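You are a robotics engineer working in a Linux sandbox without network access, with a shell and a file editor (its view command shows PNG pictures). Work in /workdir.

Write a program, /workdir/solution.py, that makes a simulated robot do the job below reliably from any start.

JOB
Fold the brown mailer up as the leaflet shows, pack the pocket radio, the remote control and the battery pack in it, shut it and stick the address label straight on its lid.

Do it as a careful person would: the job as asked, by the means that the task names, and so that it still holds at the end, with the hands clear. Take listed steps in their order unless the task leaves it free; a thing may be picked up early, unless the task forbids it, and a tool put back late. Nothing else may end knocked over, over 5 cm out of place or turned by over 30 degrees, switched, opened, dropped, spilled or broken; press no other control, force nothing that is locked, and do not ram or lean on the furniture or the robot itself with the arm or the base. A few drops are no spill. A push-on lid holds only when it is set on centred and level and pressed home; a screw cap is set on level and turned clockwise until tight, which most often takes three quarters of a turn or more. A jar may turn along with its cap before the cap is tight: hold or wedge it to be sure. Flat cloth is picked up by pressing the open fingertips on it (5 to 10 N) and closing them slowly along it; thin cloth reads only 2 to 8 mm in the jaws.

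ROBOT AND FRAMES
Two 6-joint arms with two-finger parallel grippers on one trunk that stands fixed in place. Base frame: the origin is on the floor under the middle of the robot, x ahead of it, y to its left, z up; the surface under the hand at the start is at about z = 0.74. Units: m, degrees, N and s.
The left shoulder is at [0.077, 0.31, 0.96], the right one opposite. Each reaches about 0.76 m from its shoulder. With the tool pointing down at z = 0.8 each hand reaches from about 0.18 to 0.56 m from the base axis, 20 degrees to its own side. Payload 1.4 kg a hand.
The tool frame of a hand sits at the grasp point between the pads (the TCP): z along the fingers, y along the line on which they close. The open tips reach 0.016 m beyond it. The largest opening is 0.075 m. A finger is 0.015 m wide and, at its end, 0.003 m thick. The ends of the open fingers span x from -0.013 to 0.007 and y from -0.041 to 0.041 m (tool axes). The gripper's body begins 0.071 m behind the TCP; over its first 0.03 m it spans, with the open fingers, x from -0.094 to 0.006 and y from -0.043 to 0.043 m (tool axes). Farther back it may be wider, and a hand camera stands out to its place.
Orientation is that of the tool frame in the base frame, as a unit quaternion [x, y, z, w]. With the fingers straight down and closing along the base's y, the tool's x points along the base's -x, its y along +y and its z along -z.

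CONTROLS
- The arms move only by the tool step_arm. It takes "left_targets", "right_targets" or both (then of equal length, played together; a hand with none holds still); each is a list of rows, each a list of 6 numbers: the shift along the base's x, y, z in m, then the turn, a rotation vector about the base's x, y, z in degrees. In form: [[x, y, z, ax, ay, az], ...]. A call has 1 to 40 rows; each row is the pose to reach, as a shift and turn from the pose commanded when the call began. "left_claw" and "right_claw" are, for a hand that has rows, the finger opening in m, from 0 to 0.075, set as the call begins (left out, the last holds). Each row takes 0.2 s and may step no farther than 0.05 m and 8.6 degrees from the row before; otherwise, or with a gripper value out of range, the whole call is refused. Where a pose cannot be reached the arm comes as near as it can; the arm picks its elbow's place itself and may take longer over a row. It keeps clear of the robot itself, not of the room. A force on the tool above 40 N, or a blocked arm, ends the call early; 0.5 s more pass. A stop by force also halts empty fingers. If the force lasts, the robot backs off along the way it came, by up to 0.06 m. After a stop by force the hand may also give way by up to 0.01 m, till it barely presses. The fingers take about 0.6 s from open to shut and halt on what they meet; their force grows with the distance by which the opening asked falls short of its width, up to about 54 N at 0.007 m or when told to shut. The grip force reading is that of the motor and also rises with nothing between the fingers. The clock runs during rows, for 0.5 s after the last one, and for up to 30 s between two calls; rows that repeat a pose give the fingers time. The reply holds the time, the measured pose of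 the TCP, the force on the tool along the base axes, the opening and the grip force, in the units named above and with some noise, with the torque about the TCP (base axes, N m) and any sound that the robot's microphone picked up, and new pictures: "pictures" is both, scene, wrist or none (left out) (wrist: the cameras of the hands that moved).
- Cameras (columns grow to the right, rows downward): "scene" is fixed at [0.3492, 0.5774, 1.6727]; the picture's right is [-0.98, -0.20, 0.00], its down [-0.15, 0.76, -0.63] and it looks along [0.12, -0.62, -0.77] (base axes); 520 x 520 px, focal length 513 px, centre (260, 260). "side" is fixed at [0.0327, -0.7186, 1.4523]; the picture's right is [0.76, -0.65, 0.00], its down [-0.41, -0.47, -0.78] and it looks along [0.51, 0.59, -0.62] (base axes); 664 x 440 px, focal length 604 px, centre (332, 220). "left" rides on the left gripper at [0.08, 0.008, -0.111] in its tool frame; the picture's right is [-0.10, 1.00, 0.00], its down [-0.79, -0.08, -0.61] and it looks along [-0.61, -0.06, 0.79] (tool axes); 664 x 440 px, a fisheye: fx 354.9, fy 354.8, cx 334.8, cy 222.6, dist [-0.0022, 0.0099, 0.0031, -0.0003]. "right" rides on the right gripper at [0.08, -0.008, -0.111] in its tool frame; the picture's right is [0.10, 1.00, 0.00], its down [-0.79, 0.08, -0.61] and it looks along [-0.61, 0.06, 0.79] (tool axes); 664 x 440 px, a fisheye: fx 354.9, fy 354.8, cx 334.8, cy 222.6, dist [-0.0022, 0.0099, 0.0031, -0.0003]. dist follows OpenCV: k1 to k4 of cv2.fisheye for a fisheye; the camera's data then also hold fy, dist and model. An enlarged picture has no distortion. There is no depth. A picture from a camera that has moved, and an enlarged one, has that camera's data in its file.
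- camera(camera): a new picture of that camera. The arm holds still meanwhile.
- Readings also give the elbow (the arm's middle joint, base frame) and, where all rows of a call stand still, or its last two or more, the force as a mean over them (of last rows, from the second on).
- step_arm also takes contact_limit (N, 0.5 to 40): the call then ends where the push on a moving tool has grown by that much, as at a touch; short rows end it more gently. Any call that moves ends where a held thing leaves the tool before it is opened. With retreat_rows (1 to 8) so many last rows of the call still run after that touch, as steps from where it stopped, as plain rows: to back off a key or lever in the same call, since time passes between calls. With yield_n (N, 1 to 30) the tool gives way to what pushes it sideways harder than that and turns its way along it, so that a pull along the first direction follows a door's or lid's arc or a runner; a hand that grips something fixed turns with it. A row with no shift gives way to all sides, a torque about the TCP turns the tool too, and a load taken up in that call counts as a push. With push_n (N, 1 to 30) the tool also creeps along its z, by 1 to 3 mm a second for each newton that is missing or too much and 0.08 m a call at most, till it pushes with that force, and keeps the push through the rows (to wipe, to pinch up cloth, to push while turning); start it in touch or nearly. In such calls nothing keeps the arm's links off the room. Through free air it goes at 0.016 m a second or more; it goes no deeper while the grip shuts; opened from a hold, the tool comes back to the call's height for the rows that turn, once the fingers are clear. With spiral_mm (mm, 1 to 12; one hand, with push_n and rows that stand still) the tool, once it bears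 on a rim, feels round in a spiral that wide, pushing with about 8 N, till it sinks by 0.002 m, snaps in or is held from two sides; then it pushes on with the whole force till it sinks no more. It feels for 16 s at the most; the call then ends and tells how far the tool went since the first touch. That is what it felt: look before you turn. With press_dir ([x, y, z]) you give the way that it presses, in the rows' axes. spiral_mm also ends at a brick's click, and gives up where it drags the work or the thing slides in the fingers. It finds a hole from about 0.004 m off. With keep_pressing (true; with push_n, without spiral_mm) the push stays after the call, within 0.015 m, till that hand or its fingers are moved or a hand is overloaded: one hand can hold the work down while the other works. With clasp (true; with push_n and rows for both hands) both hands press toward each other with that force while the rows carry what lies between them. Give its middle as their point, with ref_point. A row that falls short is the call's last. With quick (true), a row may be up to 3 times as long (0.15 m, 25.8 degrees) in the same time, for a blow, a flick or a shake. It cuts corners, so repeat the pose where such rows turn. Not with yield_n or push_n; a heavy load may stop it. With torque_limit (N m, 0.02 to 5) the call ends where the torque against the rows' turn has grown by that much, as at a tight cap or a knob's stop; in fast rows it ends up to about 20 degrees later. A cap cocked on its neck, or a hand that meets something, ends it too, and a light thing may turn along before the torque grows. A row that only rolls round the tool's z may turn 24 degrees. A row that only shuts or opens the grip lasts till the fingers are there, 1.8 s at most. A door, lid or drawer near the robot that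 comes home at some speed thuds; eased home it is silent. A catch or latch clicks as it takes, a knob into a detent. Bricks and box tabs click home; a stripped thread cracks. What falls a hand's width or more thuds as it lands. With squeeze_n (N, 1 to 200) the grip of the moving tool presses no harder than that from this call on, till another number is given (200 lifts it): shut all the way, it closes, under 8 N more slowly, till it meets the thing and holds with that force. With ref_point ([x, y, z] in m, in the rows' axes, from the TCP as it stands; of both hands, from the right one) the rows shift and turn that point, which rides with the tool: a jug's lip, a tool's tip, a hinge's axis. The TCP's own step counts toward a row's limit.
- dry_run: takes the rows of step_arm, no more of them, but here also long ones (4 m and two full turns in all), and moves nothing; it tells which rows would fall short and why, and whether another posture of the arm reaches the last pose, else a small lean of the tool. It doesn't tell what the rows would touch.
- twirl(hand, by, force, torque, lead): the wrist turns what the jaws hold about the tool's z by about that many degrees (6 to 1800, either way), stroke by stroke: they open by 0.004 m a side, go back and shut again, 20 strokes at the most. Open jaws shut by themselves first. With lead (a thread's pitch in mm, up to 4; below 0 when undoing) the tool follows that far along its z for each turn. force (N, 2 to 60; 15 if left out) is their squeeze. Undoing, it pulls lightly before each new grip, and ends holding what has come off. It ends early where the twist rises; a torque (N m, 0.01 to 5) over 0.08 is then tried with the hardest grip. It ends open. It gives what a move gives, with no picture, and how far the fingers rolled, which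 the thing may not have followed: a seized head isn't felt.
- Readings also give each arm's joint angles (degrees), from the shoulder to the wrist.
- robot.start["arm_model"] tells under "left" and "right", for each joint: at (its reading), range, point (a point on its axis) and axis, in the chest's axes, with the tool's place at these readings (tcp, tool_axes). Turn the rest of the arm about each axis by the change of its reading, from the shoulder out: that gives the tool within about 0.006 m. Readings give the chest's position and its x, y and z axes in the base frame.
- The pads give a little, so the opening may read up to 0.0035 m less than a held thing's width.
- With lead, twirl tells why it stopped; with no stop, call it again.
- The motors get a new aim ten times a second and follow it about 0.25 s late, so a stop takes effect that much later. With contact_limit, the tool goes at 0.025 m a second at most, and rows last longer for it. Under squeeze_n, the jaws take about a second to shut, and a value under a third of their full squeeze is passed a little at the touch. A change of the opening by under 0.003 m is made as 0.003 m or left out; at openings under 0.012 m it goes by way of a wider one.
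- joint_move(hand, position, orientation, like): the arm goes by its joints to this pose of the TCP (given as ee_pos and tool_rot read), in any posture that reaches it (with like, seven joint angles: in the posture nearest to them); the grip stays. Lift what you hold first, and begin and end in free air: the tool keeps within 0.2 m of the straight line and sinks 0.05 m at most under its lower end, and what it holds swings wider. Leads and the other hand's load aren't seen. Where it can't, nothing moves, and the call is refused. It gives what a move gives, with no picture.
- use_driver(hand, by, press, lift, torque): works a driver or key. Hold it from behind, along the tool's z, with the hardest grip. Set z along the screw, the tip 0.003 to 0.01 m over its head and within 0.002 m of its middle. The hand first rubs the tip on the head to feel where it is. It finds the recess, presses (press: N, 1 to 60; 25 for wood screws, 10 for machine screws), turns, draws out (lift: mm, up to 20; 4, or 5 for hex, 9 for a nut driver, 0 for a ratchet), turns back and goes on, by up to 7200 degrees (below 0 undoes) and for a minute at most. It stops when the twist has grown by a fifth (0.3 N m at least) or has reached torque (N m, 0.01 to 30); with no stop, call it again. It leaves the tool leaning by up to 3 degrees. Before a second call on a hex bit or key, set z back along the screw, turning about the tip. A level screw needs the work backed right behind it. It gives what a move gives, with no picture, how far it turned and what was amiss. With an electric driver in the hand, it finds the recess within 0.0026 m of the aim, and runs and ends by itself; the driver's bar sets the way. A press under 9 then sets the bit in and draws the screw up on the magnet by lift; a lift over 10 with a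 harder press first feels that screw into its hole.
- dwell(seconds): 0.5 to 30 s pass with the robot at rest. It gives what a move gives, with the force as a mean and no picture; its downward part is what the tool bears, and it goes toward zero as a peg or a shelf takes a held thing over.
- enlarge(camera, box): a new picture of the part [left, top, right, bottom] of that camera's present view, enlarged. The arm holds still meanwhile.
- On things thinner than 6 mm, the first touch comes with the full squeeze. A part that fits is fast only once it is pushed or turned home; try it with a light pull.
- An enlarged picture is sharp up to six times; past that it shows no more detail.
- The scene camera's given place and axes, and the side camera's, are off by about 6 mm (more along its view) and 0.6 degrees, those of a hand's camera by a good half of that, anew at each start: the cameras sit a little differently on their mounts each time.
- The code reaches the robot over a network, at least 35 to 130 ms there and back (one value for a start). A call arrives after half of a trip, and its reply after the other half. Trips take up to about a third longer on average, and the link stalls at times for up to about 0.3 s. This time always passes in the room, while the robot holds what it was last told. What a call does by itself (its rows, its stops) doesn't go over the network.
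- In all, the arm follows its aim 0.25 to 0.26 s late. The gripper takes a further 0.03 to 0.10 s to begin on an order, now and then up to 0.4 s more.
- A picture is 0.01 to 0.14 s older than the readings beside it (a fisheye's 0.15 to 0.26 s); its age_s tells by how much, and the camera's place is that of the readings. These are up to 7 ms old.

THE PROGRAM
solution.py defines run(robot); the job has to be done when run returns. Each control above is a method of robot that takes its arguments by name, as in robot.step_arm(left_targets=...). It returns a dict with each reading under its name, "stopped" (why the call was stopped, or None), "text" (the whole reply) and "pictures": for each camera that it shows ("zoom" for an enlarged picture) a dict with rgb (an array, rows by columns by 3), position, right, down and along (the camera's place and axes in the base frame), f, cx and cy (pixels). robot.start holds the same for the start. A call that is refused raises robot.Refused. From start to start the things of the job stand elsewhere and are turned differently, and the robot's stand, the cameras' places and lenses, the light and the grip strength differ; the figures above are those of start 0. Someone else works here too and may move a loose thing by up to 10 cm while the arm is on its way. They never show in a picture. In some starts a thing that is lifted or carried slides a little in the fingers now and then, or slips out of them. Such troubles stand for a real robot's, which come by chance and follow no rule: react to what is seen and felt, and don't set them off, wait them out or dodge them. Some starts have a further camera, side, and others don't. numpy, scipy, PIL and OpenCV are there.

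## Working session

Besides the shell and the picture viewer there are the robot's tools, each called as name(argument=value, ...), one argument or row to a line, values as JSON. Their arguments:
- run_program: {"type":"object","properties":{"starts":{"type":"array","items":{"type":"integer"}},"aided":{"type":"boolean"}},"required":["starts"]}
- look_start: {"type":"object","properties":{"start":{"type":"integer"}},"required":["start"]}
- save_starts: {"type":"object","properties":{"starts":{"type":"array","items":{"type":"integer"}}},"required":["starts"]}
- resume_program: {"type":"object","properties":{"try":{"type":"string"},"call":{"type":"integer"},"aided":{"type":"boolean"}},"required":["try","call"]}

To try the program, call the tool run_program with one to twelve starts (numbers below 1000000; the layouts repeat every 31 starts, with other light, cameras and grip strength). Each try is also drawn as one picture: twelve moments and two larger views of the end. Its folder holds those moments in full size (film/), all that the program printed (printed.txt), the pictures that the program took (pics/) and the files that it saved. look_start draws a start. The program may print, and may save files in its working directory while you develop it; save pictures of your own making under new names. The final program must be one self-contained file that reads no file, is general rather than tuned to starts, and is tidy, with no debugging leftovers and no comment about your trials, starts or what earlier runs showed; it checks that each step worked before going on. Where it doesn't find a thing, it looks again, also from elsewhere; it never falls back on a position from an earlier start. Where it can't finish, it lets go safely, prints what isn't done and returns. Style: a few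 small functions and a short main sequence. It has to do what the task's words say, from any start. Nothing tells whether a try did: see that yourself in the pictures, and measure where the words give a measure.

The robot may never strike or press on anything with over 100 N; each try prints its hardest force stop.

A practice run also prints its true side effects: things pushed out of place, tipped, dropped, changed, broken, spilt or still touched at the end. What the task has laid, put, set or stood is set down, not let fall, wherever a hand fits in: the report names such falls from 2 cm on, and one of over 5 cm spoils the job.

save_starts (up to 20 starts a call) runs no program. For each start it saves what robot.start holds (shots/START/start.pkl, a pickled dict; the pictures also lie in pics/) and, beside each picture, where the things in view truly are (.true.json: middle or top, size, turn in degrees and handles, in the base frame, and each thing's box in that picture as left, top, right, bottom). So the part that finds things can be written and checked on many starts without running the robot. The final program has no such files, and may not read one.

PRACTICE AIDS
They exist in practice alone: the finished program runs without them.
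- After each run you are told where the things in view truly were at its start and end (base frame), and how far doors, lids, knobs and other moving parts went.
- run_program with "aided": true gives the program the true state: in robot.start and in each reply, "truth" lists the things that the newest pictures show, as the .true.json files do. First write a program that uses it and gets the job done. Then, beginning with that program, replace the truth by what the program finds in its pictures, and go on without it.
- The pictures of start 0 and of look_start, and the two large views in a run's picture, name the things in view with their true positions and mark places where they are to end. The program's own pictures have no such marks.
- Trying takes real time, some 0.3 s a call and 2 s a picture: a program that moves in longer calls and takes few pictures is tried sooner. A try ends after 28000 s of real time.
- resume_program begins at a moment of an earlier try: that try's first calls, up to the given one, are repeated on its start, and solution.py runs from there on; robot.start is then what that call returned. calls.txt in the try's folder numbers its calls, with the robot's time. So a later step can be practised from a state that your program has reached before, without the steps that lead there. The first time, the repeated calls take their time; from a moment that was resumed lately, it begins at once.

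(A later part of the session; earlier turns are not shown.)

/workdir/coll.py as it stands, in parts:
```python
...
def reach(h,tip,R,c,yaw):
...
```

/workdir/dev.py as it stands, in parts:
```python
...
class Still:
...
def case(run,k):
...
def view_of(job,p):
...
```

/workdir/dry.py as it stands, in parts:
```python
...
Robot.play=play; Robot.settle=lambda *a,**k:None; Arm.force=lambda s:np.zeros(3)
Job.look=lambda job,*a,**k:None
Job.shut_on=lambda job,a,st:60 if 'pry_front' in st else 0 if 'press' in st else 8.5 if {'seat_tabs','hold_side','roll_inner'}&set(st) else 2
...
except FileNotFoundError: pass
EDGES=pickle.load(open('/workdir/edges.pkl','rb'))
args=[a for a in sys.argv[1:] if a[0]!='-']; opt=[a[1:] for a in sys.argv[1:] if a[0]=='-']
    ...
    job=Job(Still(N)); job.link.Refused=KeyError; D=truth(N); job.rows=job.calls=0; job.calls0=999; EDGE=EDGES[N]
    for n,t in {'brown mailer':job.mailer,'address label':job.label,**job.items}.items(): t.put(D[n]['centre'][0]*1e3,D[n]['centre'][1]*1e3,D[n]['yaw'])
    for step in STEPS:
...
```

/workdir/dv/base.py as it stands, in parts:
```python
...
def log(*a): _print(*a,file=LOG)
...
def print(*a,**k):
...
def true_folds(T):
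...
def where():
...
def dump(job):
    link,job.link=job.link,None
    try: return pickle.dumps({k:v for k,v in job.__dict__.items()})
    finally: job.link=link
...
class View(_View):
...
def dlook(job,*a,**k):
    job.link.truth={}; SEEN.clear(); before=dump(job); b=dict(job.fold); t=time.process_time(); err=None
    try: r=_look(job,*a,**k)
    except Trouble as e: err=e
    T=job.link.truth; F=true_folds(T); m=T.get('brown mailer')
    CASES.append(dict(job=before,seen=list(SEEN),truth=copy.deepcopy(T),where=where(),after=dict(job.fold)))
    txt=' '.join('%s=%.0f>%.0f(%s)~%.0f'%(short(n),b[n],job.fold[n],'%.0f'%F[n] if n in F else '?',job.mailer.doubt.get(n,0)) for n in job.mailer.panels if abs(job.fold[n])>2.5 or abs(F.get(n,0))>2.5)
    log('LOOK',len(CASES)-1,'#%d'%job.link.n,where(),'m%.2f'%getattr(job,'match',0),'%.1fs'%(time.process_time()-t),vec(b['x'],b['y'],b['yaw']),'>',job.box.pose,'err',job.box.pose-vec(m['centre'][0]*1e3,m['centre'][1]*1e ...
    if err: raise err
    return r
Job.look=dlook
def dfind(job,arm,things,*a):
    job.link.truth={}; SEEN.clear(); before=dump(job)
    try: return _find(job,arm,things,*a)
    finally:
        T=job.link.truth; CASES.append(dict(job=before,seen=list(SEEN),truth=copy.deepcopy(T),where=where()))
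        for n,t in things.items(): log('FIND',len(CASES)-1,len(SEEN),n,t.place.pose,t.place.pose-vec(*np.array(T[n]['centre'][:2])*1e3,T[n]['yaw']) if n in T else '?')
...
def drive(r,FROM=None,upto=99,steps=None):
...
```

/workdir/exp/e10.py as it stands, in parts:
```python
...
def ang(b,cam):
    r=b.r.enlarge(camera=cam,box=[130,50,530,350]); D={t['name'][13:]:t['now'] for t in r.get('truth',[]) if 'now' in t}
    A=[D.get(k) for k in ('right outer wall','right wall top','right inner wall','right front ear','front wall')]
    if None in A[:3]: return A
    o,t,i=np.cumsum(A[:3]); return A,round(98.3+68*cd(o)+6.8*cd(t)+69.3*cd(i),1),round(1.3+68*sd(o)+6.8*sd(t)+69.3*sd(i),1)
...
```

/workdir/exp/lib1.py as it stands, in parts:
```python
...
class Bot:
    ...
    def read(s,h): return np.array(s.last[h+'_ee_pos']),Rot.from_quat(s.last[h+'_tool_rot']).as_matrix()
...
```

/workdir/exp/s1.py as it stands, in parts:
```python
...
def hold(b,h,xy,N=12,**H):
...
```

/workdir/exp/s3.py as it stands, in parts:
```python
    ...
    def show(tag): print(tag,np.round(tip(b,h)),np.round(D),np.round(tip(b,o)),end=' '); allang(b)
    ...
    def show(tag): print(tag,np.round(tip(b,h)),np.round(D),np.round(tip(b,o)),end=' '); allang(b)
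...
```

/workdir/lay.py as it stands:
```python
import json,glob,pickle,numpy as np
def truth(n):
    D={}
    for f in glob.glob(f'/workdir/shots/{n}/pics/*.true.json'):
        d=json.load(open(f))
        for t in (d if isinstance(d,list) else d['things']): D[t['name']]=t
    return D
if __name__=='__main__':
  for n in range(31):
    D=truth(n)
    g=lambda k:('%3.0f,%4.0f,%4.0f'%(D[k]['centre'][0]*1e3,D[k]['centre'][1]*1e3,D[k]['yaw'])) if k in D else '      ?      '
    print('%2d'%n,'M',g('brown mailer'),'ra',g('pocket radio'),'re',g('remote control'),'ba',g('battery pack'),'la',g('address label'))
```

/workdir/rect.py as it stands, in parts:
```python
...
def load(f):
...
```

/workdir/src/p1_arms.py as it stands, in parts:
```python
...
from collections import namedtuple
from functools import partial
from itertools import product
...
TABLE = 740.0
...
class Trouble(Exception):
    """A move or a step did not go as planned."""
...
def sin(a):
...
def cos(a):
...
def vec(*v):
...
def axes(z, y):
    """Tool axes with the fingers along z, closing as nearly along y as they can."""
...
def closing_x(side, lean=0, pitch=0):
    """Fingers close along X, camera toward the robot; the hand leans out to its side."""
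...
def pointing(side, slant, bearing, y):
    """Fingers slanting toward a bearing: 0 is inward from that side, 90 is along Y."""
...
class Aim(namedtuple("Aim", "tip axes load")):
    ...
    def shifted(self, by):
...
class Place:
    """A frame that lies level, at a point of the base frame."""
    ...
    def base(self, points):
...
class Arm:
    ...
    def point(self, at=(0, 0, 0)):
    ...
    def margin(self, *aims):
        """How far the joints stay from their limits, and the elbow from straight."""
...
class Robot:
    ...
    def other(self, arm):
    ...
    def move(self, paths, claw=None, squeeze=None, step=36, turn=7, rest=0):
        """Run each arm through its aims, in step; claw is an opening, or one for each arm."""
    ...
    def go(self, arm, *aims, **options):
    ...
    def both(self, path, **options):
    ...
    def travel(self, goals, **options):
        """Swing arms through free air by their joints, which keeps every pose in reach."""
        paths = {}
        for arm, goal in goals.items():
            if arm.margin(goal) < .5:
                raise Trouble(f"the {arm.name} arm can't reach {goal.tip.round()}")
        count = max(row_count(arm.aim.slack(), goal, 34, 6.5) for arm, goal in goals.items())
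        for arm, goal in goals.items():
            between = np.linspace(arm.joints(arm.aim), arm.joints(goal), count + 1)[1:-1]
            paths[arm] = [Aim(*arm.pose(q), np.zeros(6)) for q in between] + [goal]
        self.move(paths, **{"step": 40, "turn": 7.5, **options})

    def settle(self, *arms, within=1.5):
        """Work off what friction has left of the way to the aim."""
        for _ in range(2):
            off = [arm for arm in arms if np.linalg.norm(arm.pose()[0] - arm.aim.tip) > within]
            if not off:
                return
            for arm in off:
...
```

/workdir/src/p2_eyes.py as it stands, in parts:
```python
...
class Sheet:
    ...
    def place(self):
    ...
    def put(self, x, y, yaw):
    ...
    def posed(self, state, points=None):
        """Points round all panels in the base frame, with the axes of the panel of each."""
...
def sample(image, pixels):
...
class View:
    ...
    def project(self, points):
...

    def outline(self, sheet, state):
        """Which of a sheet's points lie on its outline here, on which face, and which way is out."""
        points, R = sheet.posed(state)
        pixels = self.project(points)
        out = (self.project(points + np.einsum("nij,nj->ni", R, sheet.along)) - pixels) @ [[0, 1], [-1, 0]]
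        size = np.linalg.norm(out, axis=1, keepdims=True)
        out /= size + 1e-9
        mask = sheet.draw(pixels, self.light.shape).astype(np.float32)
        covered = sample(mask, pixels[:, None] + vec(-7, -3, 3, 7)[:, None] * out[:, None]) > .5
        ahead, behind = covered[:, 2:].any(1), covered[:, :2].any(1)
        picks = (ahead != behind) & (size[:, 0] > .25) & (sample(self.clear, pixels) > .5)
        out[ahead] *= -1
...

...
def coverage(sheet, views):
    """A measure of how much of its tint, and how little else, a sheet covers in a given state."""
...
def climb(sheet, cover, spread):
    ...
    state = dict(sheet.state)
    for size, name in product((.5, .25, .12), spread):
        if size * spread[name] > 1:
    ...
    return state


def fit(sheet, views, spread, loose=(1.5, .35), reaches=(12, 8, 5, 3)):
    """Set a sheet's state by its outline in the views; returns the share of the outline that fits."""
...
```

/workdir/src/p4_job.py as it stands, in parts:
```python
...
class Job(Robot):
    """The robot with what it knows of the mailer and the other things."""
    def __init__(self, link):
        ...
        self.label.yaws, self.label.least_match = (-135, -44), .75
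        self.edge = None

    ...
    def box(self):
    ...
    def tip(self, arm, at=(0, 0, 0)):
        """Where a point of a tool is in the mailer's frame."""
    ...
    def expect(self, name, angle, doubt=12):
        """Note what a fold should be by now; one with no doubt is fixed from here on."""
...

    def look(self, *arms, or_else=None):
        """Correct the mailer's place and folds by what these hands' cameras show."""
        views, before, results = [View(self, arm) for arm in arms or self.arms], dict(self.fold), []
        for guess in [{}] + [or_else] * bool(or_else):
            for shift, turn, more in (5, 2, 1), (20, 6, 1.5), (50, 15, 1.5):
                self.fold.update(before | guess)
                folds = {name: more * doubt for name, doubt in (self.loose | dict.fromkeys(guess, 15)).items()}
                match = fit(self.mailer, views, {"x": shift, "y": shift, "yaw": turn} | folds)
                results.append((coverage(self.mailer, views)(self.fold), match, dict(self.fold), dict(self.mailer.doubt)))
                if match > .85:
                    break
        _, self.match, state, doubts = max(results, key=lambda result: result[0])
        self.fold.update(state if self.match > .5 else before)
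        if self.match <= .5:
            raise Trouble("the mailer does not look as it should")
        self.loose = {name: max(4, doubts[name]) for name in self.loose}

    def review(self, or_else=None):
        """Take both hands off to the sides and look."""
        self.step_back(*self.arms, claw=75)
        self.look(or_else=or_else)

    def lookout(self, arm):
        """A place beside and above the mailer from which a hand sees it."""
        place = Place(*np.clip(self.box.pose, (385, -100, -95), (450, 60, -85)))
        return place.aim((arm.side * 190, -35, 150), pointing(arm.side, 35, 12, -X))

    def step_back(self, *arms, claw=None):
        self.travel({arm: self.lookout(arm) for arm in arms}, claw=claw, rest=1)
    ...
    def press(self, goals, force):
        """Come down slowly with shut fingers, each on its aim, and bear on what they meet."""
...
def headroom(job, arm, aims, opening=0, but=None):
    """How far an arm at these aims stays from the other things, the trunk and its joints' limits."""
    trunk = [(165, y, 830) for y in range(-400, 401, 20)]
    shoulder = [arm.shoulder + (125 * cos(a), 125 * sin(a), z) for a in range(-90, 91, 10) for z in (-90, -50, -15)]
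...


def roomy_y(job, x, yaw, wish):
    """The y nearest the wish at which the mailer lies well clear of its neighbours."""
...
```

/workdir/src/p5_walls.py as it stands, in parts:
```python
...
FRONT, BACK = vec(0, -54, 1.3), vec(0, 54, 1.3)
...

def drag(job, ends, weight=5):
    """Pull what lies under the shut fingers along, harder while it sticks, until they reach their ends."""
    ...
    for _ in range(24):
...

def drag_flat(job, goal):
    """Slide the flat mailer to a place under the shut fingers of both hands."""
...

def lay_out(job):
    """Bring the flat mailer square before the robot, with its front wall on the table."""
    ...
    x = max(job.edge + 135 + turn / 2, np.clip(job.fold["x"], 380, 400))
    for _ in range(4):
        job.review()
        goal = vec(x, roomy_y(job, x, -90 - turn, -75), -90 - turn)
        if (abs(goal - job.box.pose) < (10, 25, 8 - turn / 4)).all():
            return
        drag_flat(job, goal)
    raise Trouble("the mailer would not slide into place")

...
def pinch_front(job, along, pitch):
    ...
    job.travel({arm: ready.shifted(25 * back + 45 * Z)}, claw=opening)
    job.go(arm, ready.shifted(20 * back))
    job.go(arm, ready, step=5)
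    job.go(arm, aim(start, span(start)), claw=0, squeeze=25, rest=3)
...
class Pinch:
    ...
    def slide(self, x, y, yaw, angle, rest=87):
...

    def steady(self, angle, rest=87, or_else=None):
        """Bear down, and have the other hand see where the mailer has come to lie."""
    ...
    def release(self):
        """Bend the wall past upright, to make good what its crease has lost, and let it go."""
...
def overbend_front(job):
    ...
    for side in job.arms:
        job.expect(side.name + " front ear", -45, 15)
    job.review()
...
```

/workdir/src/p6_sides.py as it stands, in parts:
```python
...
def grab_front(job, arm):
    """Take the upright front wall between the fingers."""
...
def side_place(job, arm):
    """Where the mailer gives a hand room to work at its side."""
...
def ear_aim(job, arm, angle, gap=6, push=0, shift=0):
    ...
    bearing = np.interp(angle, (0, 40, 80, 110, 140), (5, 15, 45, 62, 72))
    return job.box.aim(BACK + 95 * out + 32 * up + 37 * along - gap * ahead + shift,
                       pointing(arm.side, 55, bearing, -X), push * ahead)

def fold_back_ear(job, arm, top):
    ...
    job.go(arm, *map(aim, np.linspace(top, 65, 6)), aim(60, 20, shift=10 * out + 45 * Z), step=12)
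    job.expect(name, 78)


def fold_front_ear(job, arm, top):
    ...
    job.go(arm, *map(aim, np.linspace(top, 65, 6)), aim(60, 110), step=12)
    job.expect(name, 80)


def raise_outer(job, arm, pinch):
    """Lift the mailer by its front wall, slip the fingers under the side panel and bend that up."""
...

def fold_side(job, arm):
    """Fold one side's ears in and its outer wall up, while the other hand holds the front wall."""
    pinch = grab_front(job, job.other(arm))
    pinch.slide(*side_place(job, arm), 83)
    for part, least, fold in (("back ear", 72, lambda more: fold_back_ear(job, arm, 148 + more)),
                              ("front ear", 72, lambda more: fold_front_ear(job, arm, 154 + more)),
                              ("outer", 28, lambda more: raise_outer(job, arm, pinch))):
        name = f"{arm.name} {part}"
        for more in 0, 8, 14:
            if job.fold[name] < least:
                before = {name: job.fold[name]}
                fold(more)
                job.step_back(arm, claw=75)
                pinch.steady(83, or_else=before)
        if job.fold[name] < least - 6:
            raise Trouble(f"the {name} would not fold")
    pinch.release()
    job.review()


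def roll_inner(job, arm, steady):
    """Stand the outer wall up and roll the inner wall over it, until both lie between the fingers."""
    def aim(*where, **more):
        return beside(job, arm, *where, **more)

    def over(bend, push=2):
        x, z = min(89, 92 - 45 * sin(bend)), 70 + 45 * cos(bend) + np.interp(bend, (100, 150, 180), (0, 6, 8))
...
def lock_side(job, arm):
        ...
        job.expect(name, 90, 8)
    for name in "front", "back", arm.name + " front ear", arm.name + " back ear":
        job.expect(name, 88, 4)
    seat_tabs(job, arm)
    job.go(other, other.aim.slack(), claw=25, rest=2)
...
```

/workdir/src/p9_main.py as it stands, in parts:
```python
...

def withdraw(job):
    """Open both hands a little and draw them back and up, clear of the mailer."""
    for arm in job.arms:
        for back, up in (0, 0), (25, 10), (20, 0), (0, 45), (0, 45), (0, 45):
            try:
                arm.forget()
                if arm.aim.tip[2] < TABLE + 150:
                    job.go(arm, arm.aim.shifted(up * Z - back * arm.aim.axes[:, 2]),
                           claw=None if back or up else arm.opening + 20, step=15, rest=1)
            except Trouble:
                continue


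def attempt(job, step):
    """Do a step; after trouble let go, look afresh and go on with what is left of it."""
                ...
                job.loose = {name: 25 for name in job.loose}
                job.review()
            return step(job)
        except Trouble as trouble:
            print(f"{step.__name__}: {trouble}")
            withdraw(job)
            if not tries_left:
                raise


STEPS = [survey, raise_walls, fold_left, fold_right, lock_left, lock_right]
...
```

```bash
cd /workdir; python3 - <<'E'
p=open('src/p2_eyes.py').read()
p=p.replace('''    def outline(self, sheet, state):
        """Which of a sheet's points lie on its outline here, on which face, and which way is out."""
        points, R = sheet.posed(state)
        pixels = self.project(points)
        out = (self.project(points + np.einsum("nij,nj->ni", R, sheet.along)) - pixels) @ [[0, 1], [-1, 0]]
        size = np.linalg.norm(out, axis=1, keepdims=True)
        out /= size + 1e-9
        mask =''','''    def borders(self, sheet, state):
        """Pixels round a sheet's panels, the directions across their borders, and which ones show."""
        points, R = sheet.posed(state)
        pixels = self.project(points)
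        out = (self.project(points + np.einsum("nij,nj->ni", R, sheet.along)) - pixels) @ [[0, 1], [-1, 0]]
        size = np.linalg.norm(out, axis=1)
        return pixels, out / (size[:, None] + 1e-9), (size > .25) & (sample(self.clear, pixels) > .5)

    def contrast(self, sheet, state, name):
        """How clearly the brightness steps along the border of one panel."""
        pixels, out, shown = (part[sheet.owner == list(sheet.panels).index(name)] for part in self.borders(sheet, state))
        profile = sample(self.light, pixels[:, None] + np.arange(-4, 5)[:, None] * out[:, None])
        return np.where(shown, np.minimum(abs(profile[:, 3:] - profile[:, :-3]).max(1), .3), .1).mean()

    def outline(self, sheet, state):
        """Which of a sheet's points lie on its outline here, on which face, and which way is out."""
        (points, R), (pixels, out, shown) = sheet.posed(state), self.borders(sheet, state)
        mask =''')
p=p.replace("picks = (ahead != behind) & (size[:, 0] > .25) & (sample(self.clear, pixels) > .5)","picks = (ahead != behind) & shown")
p=p.replace("for size, name in product((.5, .25, .12), spread):","for size, name in product((.5, .5, .25, .25, .12, .12), spread):")
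open('src/p2_eyes.py','w').write(p)
E
cat > t.py <<'E'
from dev import *
for k,name in [(10,'left back ear'),(11,'left back ear'),(12,'left back ear'),(13,'left back ear'),(15,'left back ear'),(16,'left back ear'),(15,'left front ear'),(16,'left front ear'),(17,'left front ear'),(21,'left front ear'),(24,'right back ear'),(25,'right back ear'),(26,'right back ear'),(27,'right back ear'),(27,'right front ear'),(28,'right front ear'),(29,'right front ear')]:
    job,c=case('113_start14',k); v=view_of(job,c['seen'][0])
    job.loose={n:d for n,d in job.loose.items() if 'ear' not in n}
    if 'front' in name and k not in(15,27): job.fold[name]=80
    job.fold['front']=83
    m=fit(job.mailer,[v],{'x':5,'y':5,'yaw':2}|job.loose)
    A=np.arange(-57,120,3); S=np.array([v.contrast(job.mailer,job.fold|{name:a},name) for a in A])
    b=S.argmax(); far=abs(A-A[b])>20
    print(k,name,'m%.2f'%m,round(job.fold['front']),A[b],'%.3f'%S[b],'2nd',A[far][S[far].argmax()],'%.3f'%S[far].max())
rng=np.random.default_rng(0)
for run,k in (('113_start0',3),('113_start0',2),('113_start14',2),('113_start14',9),('113_start14',23),('113_start14',31)):
    o=[]
    for i in range(6):
        job,c=case(run,k); V=[view_of(job,p) for p in c['seen']]; m=c['truth']['brown mailer']; T=vec(m['centre'][0]*1e3,m['centre'][1]*1e3,m['yaw'])
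        job.fold.update(c['after']); a=rng.uniform(0,360); job.mailer.put(*T+vec(90*cos(a),90*sin(a),rng.uniform(-30,30))); t=time.time()
        try: job.look(); o.append('%d/%.2f'%(np.linalg.norm(job.box.pose-T),job.match))
        except Trouble: o.append('X')
    print(run,k,o,'%.1fs'%(time.time()-t))
E
python3 t.py
```

```text
10 left back ear m0.95 84 3 0.186 2nd -48 0.182
11 left back ear m0.85 83 54 0.232 2nd 33 0.218
12 left back ear m0.83 83 54 0.232 2nd 33 0.213
13 left back ear m0.88 82 78 0.278 2nd 57 0.187
15 left back ear m0.91 82 78 0.281 2nd 57 0.202
16 left back ear m0.92 82 78 0.277 2nd 45 0.200
15 left front ear m0.91 82 -6 0.279 2nd -33 0.199
16 left front ear m0.92 82 78 0.268 2nd -9 0.202
17 left front ear m0.91 75 -3 0.287 2nd 78 0.281
21 left front ear m0.90 82 87 0.263 2nd -9 0.200
24 right back ear m0.88 84 -9 0.185 2nd -30 0.166
25 right back ear m0.89 79 72 0.274 2nd 51 0.216
26 right back ear m0.90 81 78 0.271 2nd 51 0.187
27 right back ear m0.92 83 78 0.279 2nd 57 0.194
27 right front ear m0.92 83 -9 0.240 2nd -42 0.227
28 right front ear m0.89 82 84 0.252 2nd -6 0.159
29 right front ear m0.90 81 87 0.259 2nd -9 0.170
113_start0 3 ['12/0.97', '11/0.97', '11/0.98', '12/0.98', 'X', '11/0.98'] 0.4s
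113_start0 2 ['11/0.99', '11/0.99', '11/0.99', '10/0.99', '10/0.99', '11/0.99'] 0.4s
113_start14 2 ['2/0.95', '2/0.95', '2/0.95', '2/0.95', '2/0.96', '2/0.96'] 0.4s
113_start14 9 ['2/0.94', '3/0.94', '2/0.95', '2/0.95', '2/0.94', '2/0.94'] 0.7s
113_start14 23 ['2/0.94', '2/0.95', '2/0.90', '1/0.94', '1/0.89', '1/0.89'] 0.8s
113_start14 31 ['1/0.93', '2/0.94', '2/0.88', '9/0.53', '1/0.85', 'X'] 1.5s
```

```bash
cd /workdir; python3 - <<'E'
p=open('src/p4_job.py').read()
a=p.index('    def look('); b=p.index('    def review(')
p=p[:a]+'''    def look(self, *arms, or_else=None):
        """Correct the mailer's place and folds by what these hands' cameras show.

        or_else gives the folds as they would be had the last move failed.
        """
        self.views = [View(self, arm) for arm in arms or self.arms]
        before, cover, results = dict(self.fold), coverage(self.mailer, self.views), []
        for guess in [{}] + [or_else] * bool(or_else):
            for shift, more, turn in (5, 1, 0), (20, 1.5, 0), (50, 1.5, 0), (50, 1.5, 25), (50, 1.5, -25):
                self.fold.update(before | guess | {"yaw": before["yaw"] + turn})
                folds = {name: more * doubt for name, doubt in (self.loose | dict.fromkeys(guess, 15)).items()}
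                match = fit(self.mailer, self.views, {"x": shift, "y": shift, "yaw": 1 + shift / 4} | folds)
                results.append((cover(self.fold) - 30 * bool(guess), match, dict(self.fold), dict(self.mailer.doubt)))
                if match > .85 - shift / 400:
                    break
        _, self.match, state, doubts = max(results, key=lambda result: result[0])
        self.fold.update(state if self.match > .6 else before)
        if self.match <= .6:
            raise Trouble("the mailer does not look as it should")
        self.loose = {name: max(4, doubts[name]) for name in self.loose}

    def ear_angle(self, name):
        """The fold of an ear, by its border against the card behind it; None if it isn't turned in."""
        angles = np.arange(36, 109, 3)
        scores = np.array([self.views[0].contrast(self.mailer, self.fold | {name: angle}, name) for angle in angles])
        return angles[scores.argmax()] if scores.max() > np.median(scores) + .035 else None

'''+p[b:]
p=p.replace("self.edge = None","self.edge, self.views = None, []")
open('src/p4_job.py','w').write(p)

p=open('src/p1_arms.py').read()
p=p.replace('''        self.move(paths, **{"step": 40, "turn": 7.5, **options})
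''','''        self.move(paths, **{"step": 40, "turn": 7.5, **options})
        for arm, goal in goals.items():
            error = arm.point() - goal.tip
            if np.linalg.norm(error) > 3.5:
                arm.told = arm.told[0] + error / 2, arm.told[1]
''')
p=p.replace('''"""Swing arms through free air by their joints, which keeps every pose in reach."""''','''"""Swing arms through free air by their joints, which keeps every pose in reach; trim any drift."""''')
a=p.index('    def settle(')
p=p[:a].rstrip()+'\n'
open('src/p1_arms.py','w').write(p)

p=open('src/p5_walls.py').read()
a=p.index('def drag('); b=p.index('def lay_out')
p=p[:a]+'''def slide_flat(job, goal):
    """Clamp the flat mailer lightly by two of its ears, with fingertips on the table, and slide it."""
    way = [Place(*pose) for pose in np.linspace(job.box.pose, goal, 7)]

    def aim(arm, hold, place, gap=0, z=2, force=(0, 0, 0)):
        return place.aim((arm.side * (149 + gap), hold[0], z), closing_x(arm.side, *hold[1:]), force)

    def merit(arm, hold):
        aims = [aim(arm, hold, place, 12, z) for place in (way[0], way[-1]) for z in (2, 90)]
        return min(headroom(job, arm, aims), aims[0].tip[0] - job.edge - 10, 20) + (hold[2] - hold[1]) / 20

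    holds = {arm: max(product((-79, 79), (4, 20), (0, -20, -40)), key=partial(merit, arm)) for arm in job.arms}
    job.travel({arm: aim(arm, holds[arm], way[0], 12, 90) for arm in job.arms}, claw=0)
    job.press({arm: aim(arm, holds[arm], way[0], 12, 0) for arm in job.arms}, 3)
    level = {arm: job.tip(arm)[2] for arm in job.arms}
    job.both(lambda arm: [aim(arm, holds[arm], place, 0, level[arm], (-4 * arm.side, 0, -3)) for place in way], step=10, turn=3)
    job.both(lambda arm: [aim(arm, holds[arm], way[-1], gap, z) for gap, z in ((0, level[arm]), (4, 15), (12, 90))], step=20)
    job.mailer.put(*goal)


'''+p[b:]
p=p.replace('''    for _ in range(4):
        job.review()
        goal = vec(x, roomy_y(job, x, -90 - turn, -75), -90 - turn)
        if (abs(goal - job.box.pose) < (10, 25, 8 - turn / 4)).all():
            return
        drag_flat(job, goal)
    raise Trouble("the mailer would not slide into place")''','''    job.review()
    for _ in range(4):
        before = {key: job.fold[key] for key in ("x", "y", "yaw")}
        goal = vec(x, roomy_y(job, x, -90 - turn, -75), -90 - turn)
        if (abs(goal - job.box.pose) < (10, 25, 8 - turn / 4)).all():
            return
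        slide_flat(job, goal + (3, 0, 0))
        job.review(or_else=before)
    raise Trouble("the mailer would not slide into place")''')
p=p.replace("job.go(arm, ready.shifted(20 * back))\n    job.go(arm, ready, step=5)","job.go(arm, ready.shifted(15 * back))\n    job.go(arm, ready, step=3)")
p=p.replace('''job.expect(side.name + " front ear", -45, 15)''','''job.expect(side.name + " front ear", -45, 0)''')
p=p.replace("def steady(self, angle, rest=87, or_else=None):","def steady(self, angle, rest=87, or_else=None):")
open('src/p5_walls.py','w').write(p)

p=open('src/p6_sides.py').read()
p=p.replace('''    return job.box.aim(BACK + 95 * out + 32 * up + 37 * along - gap * ahead + shift,
                       pointing(arm.side, 55, bearing, -X), push * ahead)''','''    return job.box.aim(BACK + 95 * out + 30 * up + 37 * along - gap * ahead + shift,
                       pointing(arm.side, np.interp(angle, (80, 140), (55, 42)), bearing, -X), push * ahead)''')
p=p.replace("    job.expect(name, 78)\n","").replace("    job.expect(name, 80)\n","")
a=p.index('def fold_side'); b=p.index('def roll_inner')
p=p[:a]+'''def fold_side(job, arm):
    """Fold one side's ears in and its outer wall up, while the other hand holds the front wall."""
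    pinch = grab_front(job, job.other(arm))
    pinch.slide(*side_place(job, arm), 83)
    for part, fold, top in ("front ear", fold_front_ear, 158), ("back ear", fold_back_ear, 146):
        name = f"{arm.name} {part}"
        for more in 0, 6, 10:
            before = job.fold[name]
            if before < 74:
                fold(job, arm, top + more)
                job.expect(name, 80, 0)
                job.step_back(arm, claw=75)
                pinch.steady(83)
                job.expect(name, job.ear_angle(name) or before, 0)
        if job.fold[name] < 66:
            raise Trouble(f"the {name} would not fold")
    name = arm.name + " outer"
    if job.fold[name] < 28:
        raise_outer(job, arm, pinch)
    pinch.release()
    job.review(or_else={name: 0})
    if job.fold[name] < 28:
        raise Trouble(f"the {name} wall would not come up")


'''+p[b:]
p=p.replace('''    for name in "front", "back", arm.name + " front ear", arm.name + " back ear":
        job.expect(name, 88, 4)
''','''    for name in "front", "back":
        job.expect(name, 88, 4)
''')
open('src/p6_sides.py','w').write(p)

p=open('src/p9_main.py').read()
a=p.index('def withdraw'); b=p.index('def attempt')
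p=p[:a]+'''def withdraw(job):
    """Open both hands a little and draw them back and up, clear of the mailer."""
    for arm in job.arms:
        for back, up in (0, 0), (25, 10), (20, 0), (0, 45), (0, 45), (0, 45):
            with suppress(Trouble):
                if arm.aim.tip[2] < TABLE + 145:
                    job.go(arm, arm.aim.shifted(up * Z - back * arm.aim.axes[:, 2]),
                           claw=None if back or up else arm.opening + 20, step=15, rest=1)


'''+p[b:]
open('src/p9_main.py','w').write(p)
p=open('src/p1_arms.py').read()
p=p.replace('from functools import partial','from contextlib import suppress\nfrom functools import partial')
open('src/p1_arms.py','w').write(p)
p=open('dry.py').read()
p=p.replace("Job.look=lambda job,*a,**k:None","Job.look=lambda job,*a,**k:None; Job.ear_angle=lambda *a:82")
open('dry.py','w').write(p)
p=open('dv/base.py').read()
p=p.replace("try: return pickle.dumps({k:v for k,v in job.__dict__.items()})","try: return pickle.dumps({k:v for k,v in job.__dict__.items() if k!='views'})")
p=p.replace("def dfind(","""_ear=Job.ear_angle
def dear(job,name):
    a=_ear(job,name); log('EAR',name,a,true_folds(job.link.truth).get(name)); return a
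Job.ear_angle=dear
def dfind(""",1)
open('dv/base.py','w').write(p)
E
grep -n "settle" src/*.py; ./dr | cut -c1-200 | grep -v "seat_tabs\|roll_inner:14"
```

```text
calls 259 rows 1607
calls 259 rows 1610
fold_front_ear:83<fold_side:112 LR n31 0:36 2:36
fold_front_ear:84<fold_side:112 LR n31 0:36 2:36
release:149<hold_back_ear:190<lock_side:218<lock_left:246 LR n31 8:23 16:23
slide_flat:27<lay_out:44 lhand:body n3 12:8 16:9 | rhand:body n1 1:20
slide_flat:29<lay_out:44 lhand:body n3 12:8 16:10 | rhand:body n1 1:19
slide:135<raise_back:165 rhand:shoulder n2 6:134 18:134
steady:141<slide:137<raise_back:165 rhand:shoulder n2 6:134 18:134
fold_side card:radio n1 6:4
lock_left card:radio n1 6:4
raise_outer:95<fold_side:121 lhand:radio n10 8:9 14:9 | lhand:control n1 26:10 | rhand:feeder n1 19:12
raise_outer:96<fold_side:121 lhand:radio n10 14:11 28:11
hold_back_ear:191<lock_side:218<lock_left:246 LR n8 8:39 16:39
lock_side:230<lock_right:250 rhand:flap n2 26:8 19:8
fold_back_ear:65<fold_side:112 lhand:pack n1 30:5
fold_back_ear:66<fold_side:112 lhand:pack n1 30:10
slide_flat:30<lay_out:44 lhand:leaflet n1 17:0
```

```bash
cd /workdir; sed -i 's/(4, 20), (0, -20, -40)), key/(4, 20), (20, 0, -20, -40)), key/; s|+ (hold\[2\] - hold\[1\]) / 20|- (hold[1] + abs(hold[2])) / 20|' src/p5_walls.py; python3 dry.py 12 16 1 17 28 4 0 -slide_flat; cat > dv/w.py <<'E'
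WATCH={'roll_inner','seat_tabs'}
def attempt(job,step,_a=attempt):
    return step(job) if step.__name__.startswith('lock') else _a(job,step)
def run(r): drive(r)
E
./b w; python3 smoke.py
```

```text
calls 259 rows 1615
slide_flat:27<lay_out:44 lhand:body n=3 12:8 16:9 4:22
slide_flat:29<lay_out:44 lhand:body n=3 12:8 16:10 4:21
slide_flat:27<lay_out:44 rhand:body n=1 1:20
slide_flat:29<lay_out:44 rhand:body n=1 1:19
slide_flat:30<lay_out:44 lhand:leaflet n=1 17:0
1480 solution.pysmoke ok
```

```bash
cd /workdir; cat > t.py <<'E'
from dev import *
E=pickle.load(open('edges.pkl','rb'))
for N in (12,16,1,4):
    job=Job(Still(N)); D=truth(N); job.edge=E[N]
    for n,t in {'brown mailer':job.mailer,'address label':job.label,**job.items}.items(): t.put(D[n]['centre'][0]*1e3,D[n]['centre'][1]*1e3,D[n]['yaw'])
    print(N,job.box.pose,job.edge); arm=job.left if N!=1 else job.right
    for y in (-79,79):
        print(y,[(l,p,round(headroom(job,arm,[a])),round(arm.margin(a)),round(a.tip[0])) for l in(4,20) for p in (20,0,-20) for a in [job.box.aim((arm.side*161,y,2),closing_x(arm.side,l,p))]])
E
python3 t.py
```

```text
12 [ 339. -135.  -74.] 188.0
-79 [(4, 20, 44, 52, 219), (4, 0, 26, 47, 219), (4, -20, -1, 37, 219), (20, 20, 26, 53, 219), (20, 0, 14, 40, 219), (20, -20, 4, 33, 219)]
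79 [(4, 20, 14, 27, 371), (4, 0, 44, 50, 371), (4, -20, 44, 62, 371), (20, 20, 3, 45, 371), (20, 0, 29, 66, 371), (20, -20, 34, 49, 371)]
16 [378. -42. -68.] 190.0
-79 [(4, 20, 49, 54, 244), (4, 0, 25, 45, 244), (4, -20, 4, 37, 244), (20, 20, 30, 45, 244), (20, 0, 13, 29, 244), (20, -20, 0, 20, 244)]
79 [(4, 20, 59, 30, 391), (4, 0, 63, 54, 391), (4, -20, 66, 54, 391), (20, 20, 52, 43, 391), (20, 0, 52, 59, 391), (20, -20, 52, 40, 391)]
1 [327.  22. -88.] 190.0
-79 [(4, 20, 44, 44, 254), (4, 0, 25, 42, 254), (4, -20, 2, 24, 254), (20, 20, 39, 51, 254), (20, 0, 5, 35, 254), (20, -20, -4, 14, 254)]
79 [(4, 20, 26, 13, 412), (4, 0, 76, 47, 412), (4, -20, 77, 58, 412), (20, 20, 38, 19, 412), (20, 0, 49, 55, 412), (20, -20, 49, 52, 412)]
4 [ 308. -177.  -99.] 200.0
-79 [(4, 20, 62, 31, 255), (4, 0, 25, 55, 255), (4, -20, 1, 53, 255), (20, 20, 45, 45, 255), (20, 0, 14, 58, 255), (20, -20, -5, 39, 255)]
79 [(4, 20, -198, -99, 411), (4, 0, 55, 28, 411), (4, -20, 95, 63, 411), (20, 20, -198, -99, 411), (20, 0, 86, 45, 411), (20, -20, 86, 73, 411)]
```

```bash
cd /workdir; sed -i 's/    trunk = \[(165, y, 830) for y in range(-400, 401, 20)\]/    trunk = list(product((115, 140, 163), range(-400, 401, 20), (815, 845, 868)))/' src/p4_job.py; python3 dry.py 12 16 1 17 28 4 0 -slide_flat -raise_outer; ./b w; python3 smoke.py
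```

```text
calls 259 rows 1615
slide_flat:30<lay_out:44 lhand:leaflet n=1 17:0
raise_outer:95<fold_side:121 lhand:radio n=1 28:9
raise_outer:96<fold_side:121 lhand:radio n=1 28:11
1480 solution.py
smoke ok
```

run_program(
  starts=[14,0],
  aided=true,
)

```text
start 14: the program ran to its end; ended at 454 s after 308 calls; force stops 0; side effects: none; picture: runs/114_start14/film.png
truly, at the start (base frame, m): brown mailer middle [0.376, -0.081, 0.741], turned -82.0 degrees; pocket radio middle [0.334, 0.216, 0.748], turned -82.0 degrees; brown mailer inside top [0.38, -0.08, 0.743], turned -82.0 degrees; remote control middle [0.462, 0.275, 0.748], turned -116.0 degrees; battery pack middle [0.545, 0.192, 0.748], turned -96.0 degrees; address label middle [0.449, -0.428, 0.815], turned -71.0 degrees; brown mailer front wall middle [0.289, -0.093, 0.741], turned to 0.0 degrees (shut 90.0, open 0.0); brown mailer right front ear middle [0.306, -0.21, 0.741], turned to -0.0 degrees (shut 90.0, open 0.0); brown mailer right outer wall middle [0.393, -0.212, 0.741], turned to -0.0 degrees (shut 90.0, open 0.0); brown mailer left front ear middle [0.274, 0.025, 0.741], turned to -0.0 degrees (shut 90.0, open 0.0); brown mailer right wall top middle [0.398, -0.249, 0.741], turned to 0.0 degrees (shut 90.0, open 0.0); brown mailer back wall middle [0.463, -0.069, 0.741], turned to -0.0 degrees (shut 90.0, open 0.0); brown mailer left outer wall middle [0.358, 0.05, 0.741], turned to -0.0 degrees (shut 90.0, open 0.0); brown mailer right back ear middle [0.477, -0.187, 0.741], turned to 0.0 degrees (shut 90.0, open 0.0); brown mailer right inner wall middle [0.403, -0.286, 0.741], turned to 0.0 degrees (shut 90.0, open 0.0); brown mailer left wall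 top middle [0.353, 0.087, 0.741], turned to 0.0 degrees (shut 90.0, open 0.0)
truly, at the end (base frame, m): brown mailer middle [0.384, 0.027, 0.741], turned -91.0 degrees; pocket radio middle [0.334, 0.216, 0.748], turned -82.0 degrees; brown mailer inside top [0.388, 0.027, 0.743], turned -91.0 degrees; remote control middle [0.462, 0.275, 0.748], turned -116.0 degrees; battery pack middle [0.545, 0.192, 0.748], turned -96.0 degrees; address label middle [0.449, -0.428, 0.815], turned -71.0 degrees; brown mailer right inner wall middle [0.381, -0.161, 0.802], turned to 1.0 degrees (shut 90.0, open 0.0); brown mailer left wall top middle [0.386, 0.172, 0.795], turned to 33.9 degrees (shut 90.0, open 0.0); brown mailer right wall top middle [0.382, -0.131, 0.781], turned to 0.9 degrees (shut 90.0, open 0.0); brown mailer left inner wall middle [0.386, 0.142, 0.812], turned to 75.2 degrees (shut 90.0, open 0.0); brown mailer right outer wall middle [0.382, -0.1, 0.76], turned to 33.4 degrees (shut 90.0, open 0.0); brown mailer left outer wall middle [0.386, 0.149, 0.767], turned to 47.1 degrees (shut 90.0, open 0.0); brown mailer right front ear middle [0.353, -0.069, 0.774], turned to 85.7 degrees (shut 90.0, open 0.0); brown mailer left front ear middle [0.356, 0.123, 0.774], turned to 87.8 degrees (shut 90.0, open 0.0); brown mailer right back ear middle [0.436, -0.072, 0.782], turned to 82.8 degrees (shut 90.0, open 0.0); brown mailer right lid wing middle [0.507, -0.087, 0.839], turned to 0.1 degrees (shut 90.0, open 0.0)
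truly, parts that move: brown mailer front wall turns from 90 (shut) to 0 (open) degrees: 0 at the start, -2.9 to 161.9 on the way, 86.1 at the end; brown mailer right front ear turns from 90 (shut) to 0 (open) degrees: -0 at the start, -78.8 to 164.9 on the way, 85.7 at the end; brown mailer right outer wall turns from 90 (shut) to 0 (open) degrees: -0 at the start, -0 to 84.7 on the way, 33.4 at the end; brown mailer left front ear turns from 90 (shut) to 0 (open) degrees: -0 at the start, -78.8 to 165.6 on the way, 87.8 at the end; brown mailer right wall top turns from 90 (shut) to 0 (open) degrees: 0 at the start, -0.2 to 11.5 on the way, 0.9 at the end; brown mailer back wall turns from 90 (shut) to 0 (open) degrees: -0 at the start, -0.2 to 110.2 on the way, 55.1 at the end; brown mailer left outer wall turns from 90 (shut) to 0 (open) degrees: -0 at the start, -0 to 90.5 on the way, 47.1 at the end; brown mailer right back ear turns from 90 (shut) to 0 (open) degrees: 0 at the start, 0 to 150 on the way, 82.8 at the end
FAILED 4 lock_left the left side wall did not lock

start 0: the program ran to its end; ended at 541 s after 353 calls; force stops 0; side effects: none; picture: runs/114_start0/film.png
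truly, at the start (base frame, m): brown mailer middle [0.453, -0.14, 0.741], turned -129.0 degrees; pocket radio middle [0.407, 0.209, 0.748], turned -94.0 degrees; brown mailer inside top [0.456, -0.143, 0.743], turned -129.0 degrees; remote control middle [0.486, 0.251, 0.748], turned -89.0 degrees; battery pack middle [0.594, 0.232, 0.748], turned -75.0 degrees; address label middle [0.534, -0.466, 0.815], turned -98.0 degrees; brown mailer right front ear middle [0.311, -0.179, 0.741], turned to -0.0 degrees (shut 90.0, open 0.0); brown mailer right outer wall middle [0.37, -0.244, 0.741], turned to -0.0 degrees (shut 90.0, open 0.0); brown mailer right wall top middle [0.346, -0.273, 0.741], turned to -0.0 degrees (shut 90.0, open 0.0); brown mailer front wall middle [0.384, -0.085, 0.741], turned to 0.0 degrees (shut 90.0, open 0.0); brown mailer right inner wall middle [0.323, -0.301, 0.741], turned to 0.0 degrees (shut 90.0, open 0.0); brown mailer right back ear middle [0.446, -0.287, 0.741], turned to 0.0 degrees (shut 90.0, open 0.0); brown mailer back wall middle [0.521, -0.195, 0.741], turned to -0.0 degrees (shut 90.0, open 0.0); brown mailer left front ear middle [0.459, 0.007, 0.741], turned to -0.0 degrees (shut 90.0, open 0.0); brown mailer left outer wall middle [0.535, -0.037, 0.741], turned to -0.0 degrees (shut 90.0, open 0.0); brown mailer right lid wing middle [0.518, -0.337, 0.741], turned to 0.0 degrees (shut 90.0, open 0.0)
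truly, at the end (base frame, m): brown mailer middle [0.403, 0.006, 0.741], turned -92.0 degrees; pocket radio middle [0.407, 0.209, 0.748], turned -94.0 degrees; brown mailer inside top [0.407, 0.006, 0.743], turned -92.0 degrees; remote control middle [0.486, 0.251, 0.748], turned -89.0 degrees; battery pack middle [0.594, 0.232, 0.748], turned -75.0 degrees; address label middle [0.534, -0.466, 0.815], turned -98.0 degrees; brown mailer right inner wall middle [0.395, -0.189, 0.789], turned to 0.8 degrees (shut 90.0, open 0.0); brown mailer left wall top middle [0.408, 0.151, 0.795], turned to 34.0 degrees (shut 90.0, open 0.0); brown mailer left inner wall middle [0.407, 0.121, 0.811], turned to 76.0 degrees (shut 90.0, open 0.0); brown mailer right wall top middle [0.396, -0.156, 0.772], turned to 0.8 degrees (shut 90.0, open 0.0); brown mailer right front ear middle [0.367, -0.092, 0.775], turned to 78.9 degrees (shut 90.0, open 0.0); brown mailer right outer wall middle [0.397, -0.123, 0.756], turned to 25.3 degrees (shut 90.0, open 0.0); brown mailer left outer wall middle [0.408, 0.128, 0.766], turned to 46.9 degrees (shut 90.0, open 0.0); brown mailer left front ear middle [0.375, 0.103, 0.775], turned to 87.8 degrees (shut 90.0, open 0.0); brown mailer right back ear middle [0.452, -0.094, 0.782], turned to 80.9 degrees (shut 90.0, open 0.0); brown mailer right lid wing middle [0.523, -0.111, 0.838], turned to 0.1 degrees (shut 90.0, open 0.0)
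truly, parts that move: brown mailer right front ear turns from 90 (shut) to 0 (open) degrees: -0 at the start, -78.9 to 163.7 on the way, 78.9 at the end; brown mailer right outer wall turns from 90 (shut) to 0 (open) degrees: -0 at the start, -0 to 85.3 on the way, 25.3 at the end; brown mailer right wall top turns from 90 (shut) to 0 (open) degrees: -0 at the start, -0.4 to 11.9 on the way, 0.8 at the end; brown mailer front wall turns from 90 (shut) to 0 (open) degrees: 0 at the start, -1.5 to 161.9 on the way, 86.4 at the end; brown mailer right inner wall turns from 90 (shut) to 0 (open) degrees: 0 at the start, -0.2 to 11.1 on the way, 0.8 at the end; brown mailer right back ear turns from 90 (shut) to 0 (open) degrees: 0 at the start, 0 to 147 on the way, 80.9 at the end; brown mailer back wall turns from 90 (shut) to 0 (open) degrees: -0 at the start, -0.9 to 108.6 on the way, 54.1 at the end; brown mailer left front ear turns from 90 (shut) to 0 (open) degrees: -0 at the start, -78.9 to 165.1 on the way, 87.8 at the end
fold_left: the left back ear would not fold
FAILED 4 lock_left the left side wall did not lock
```

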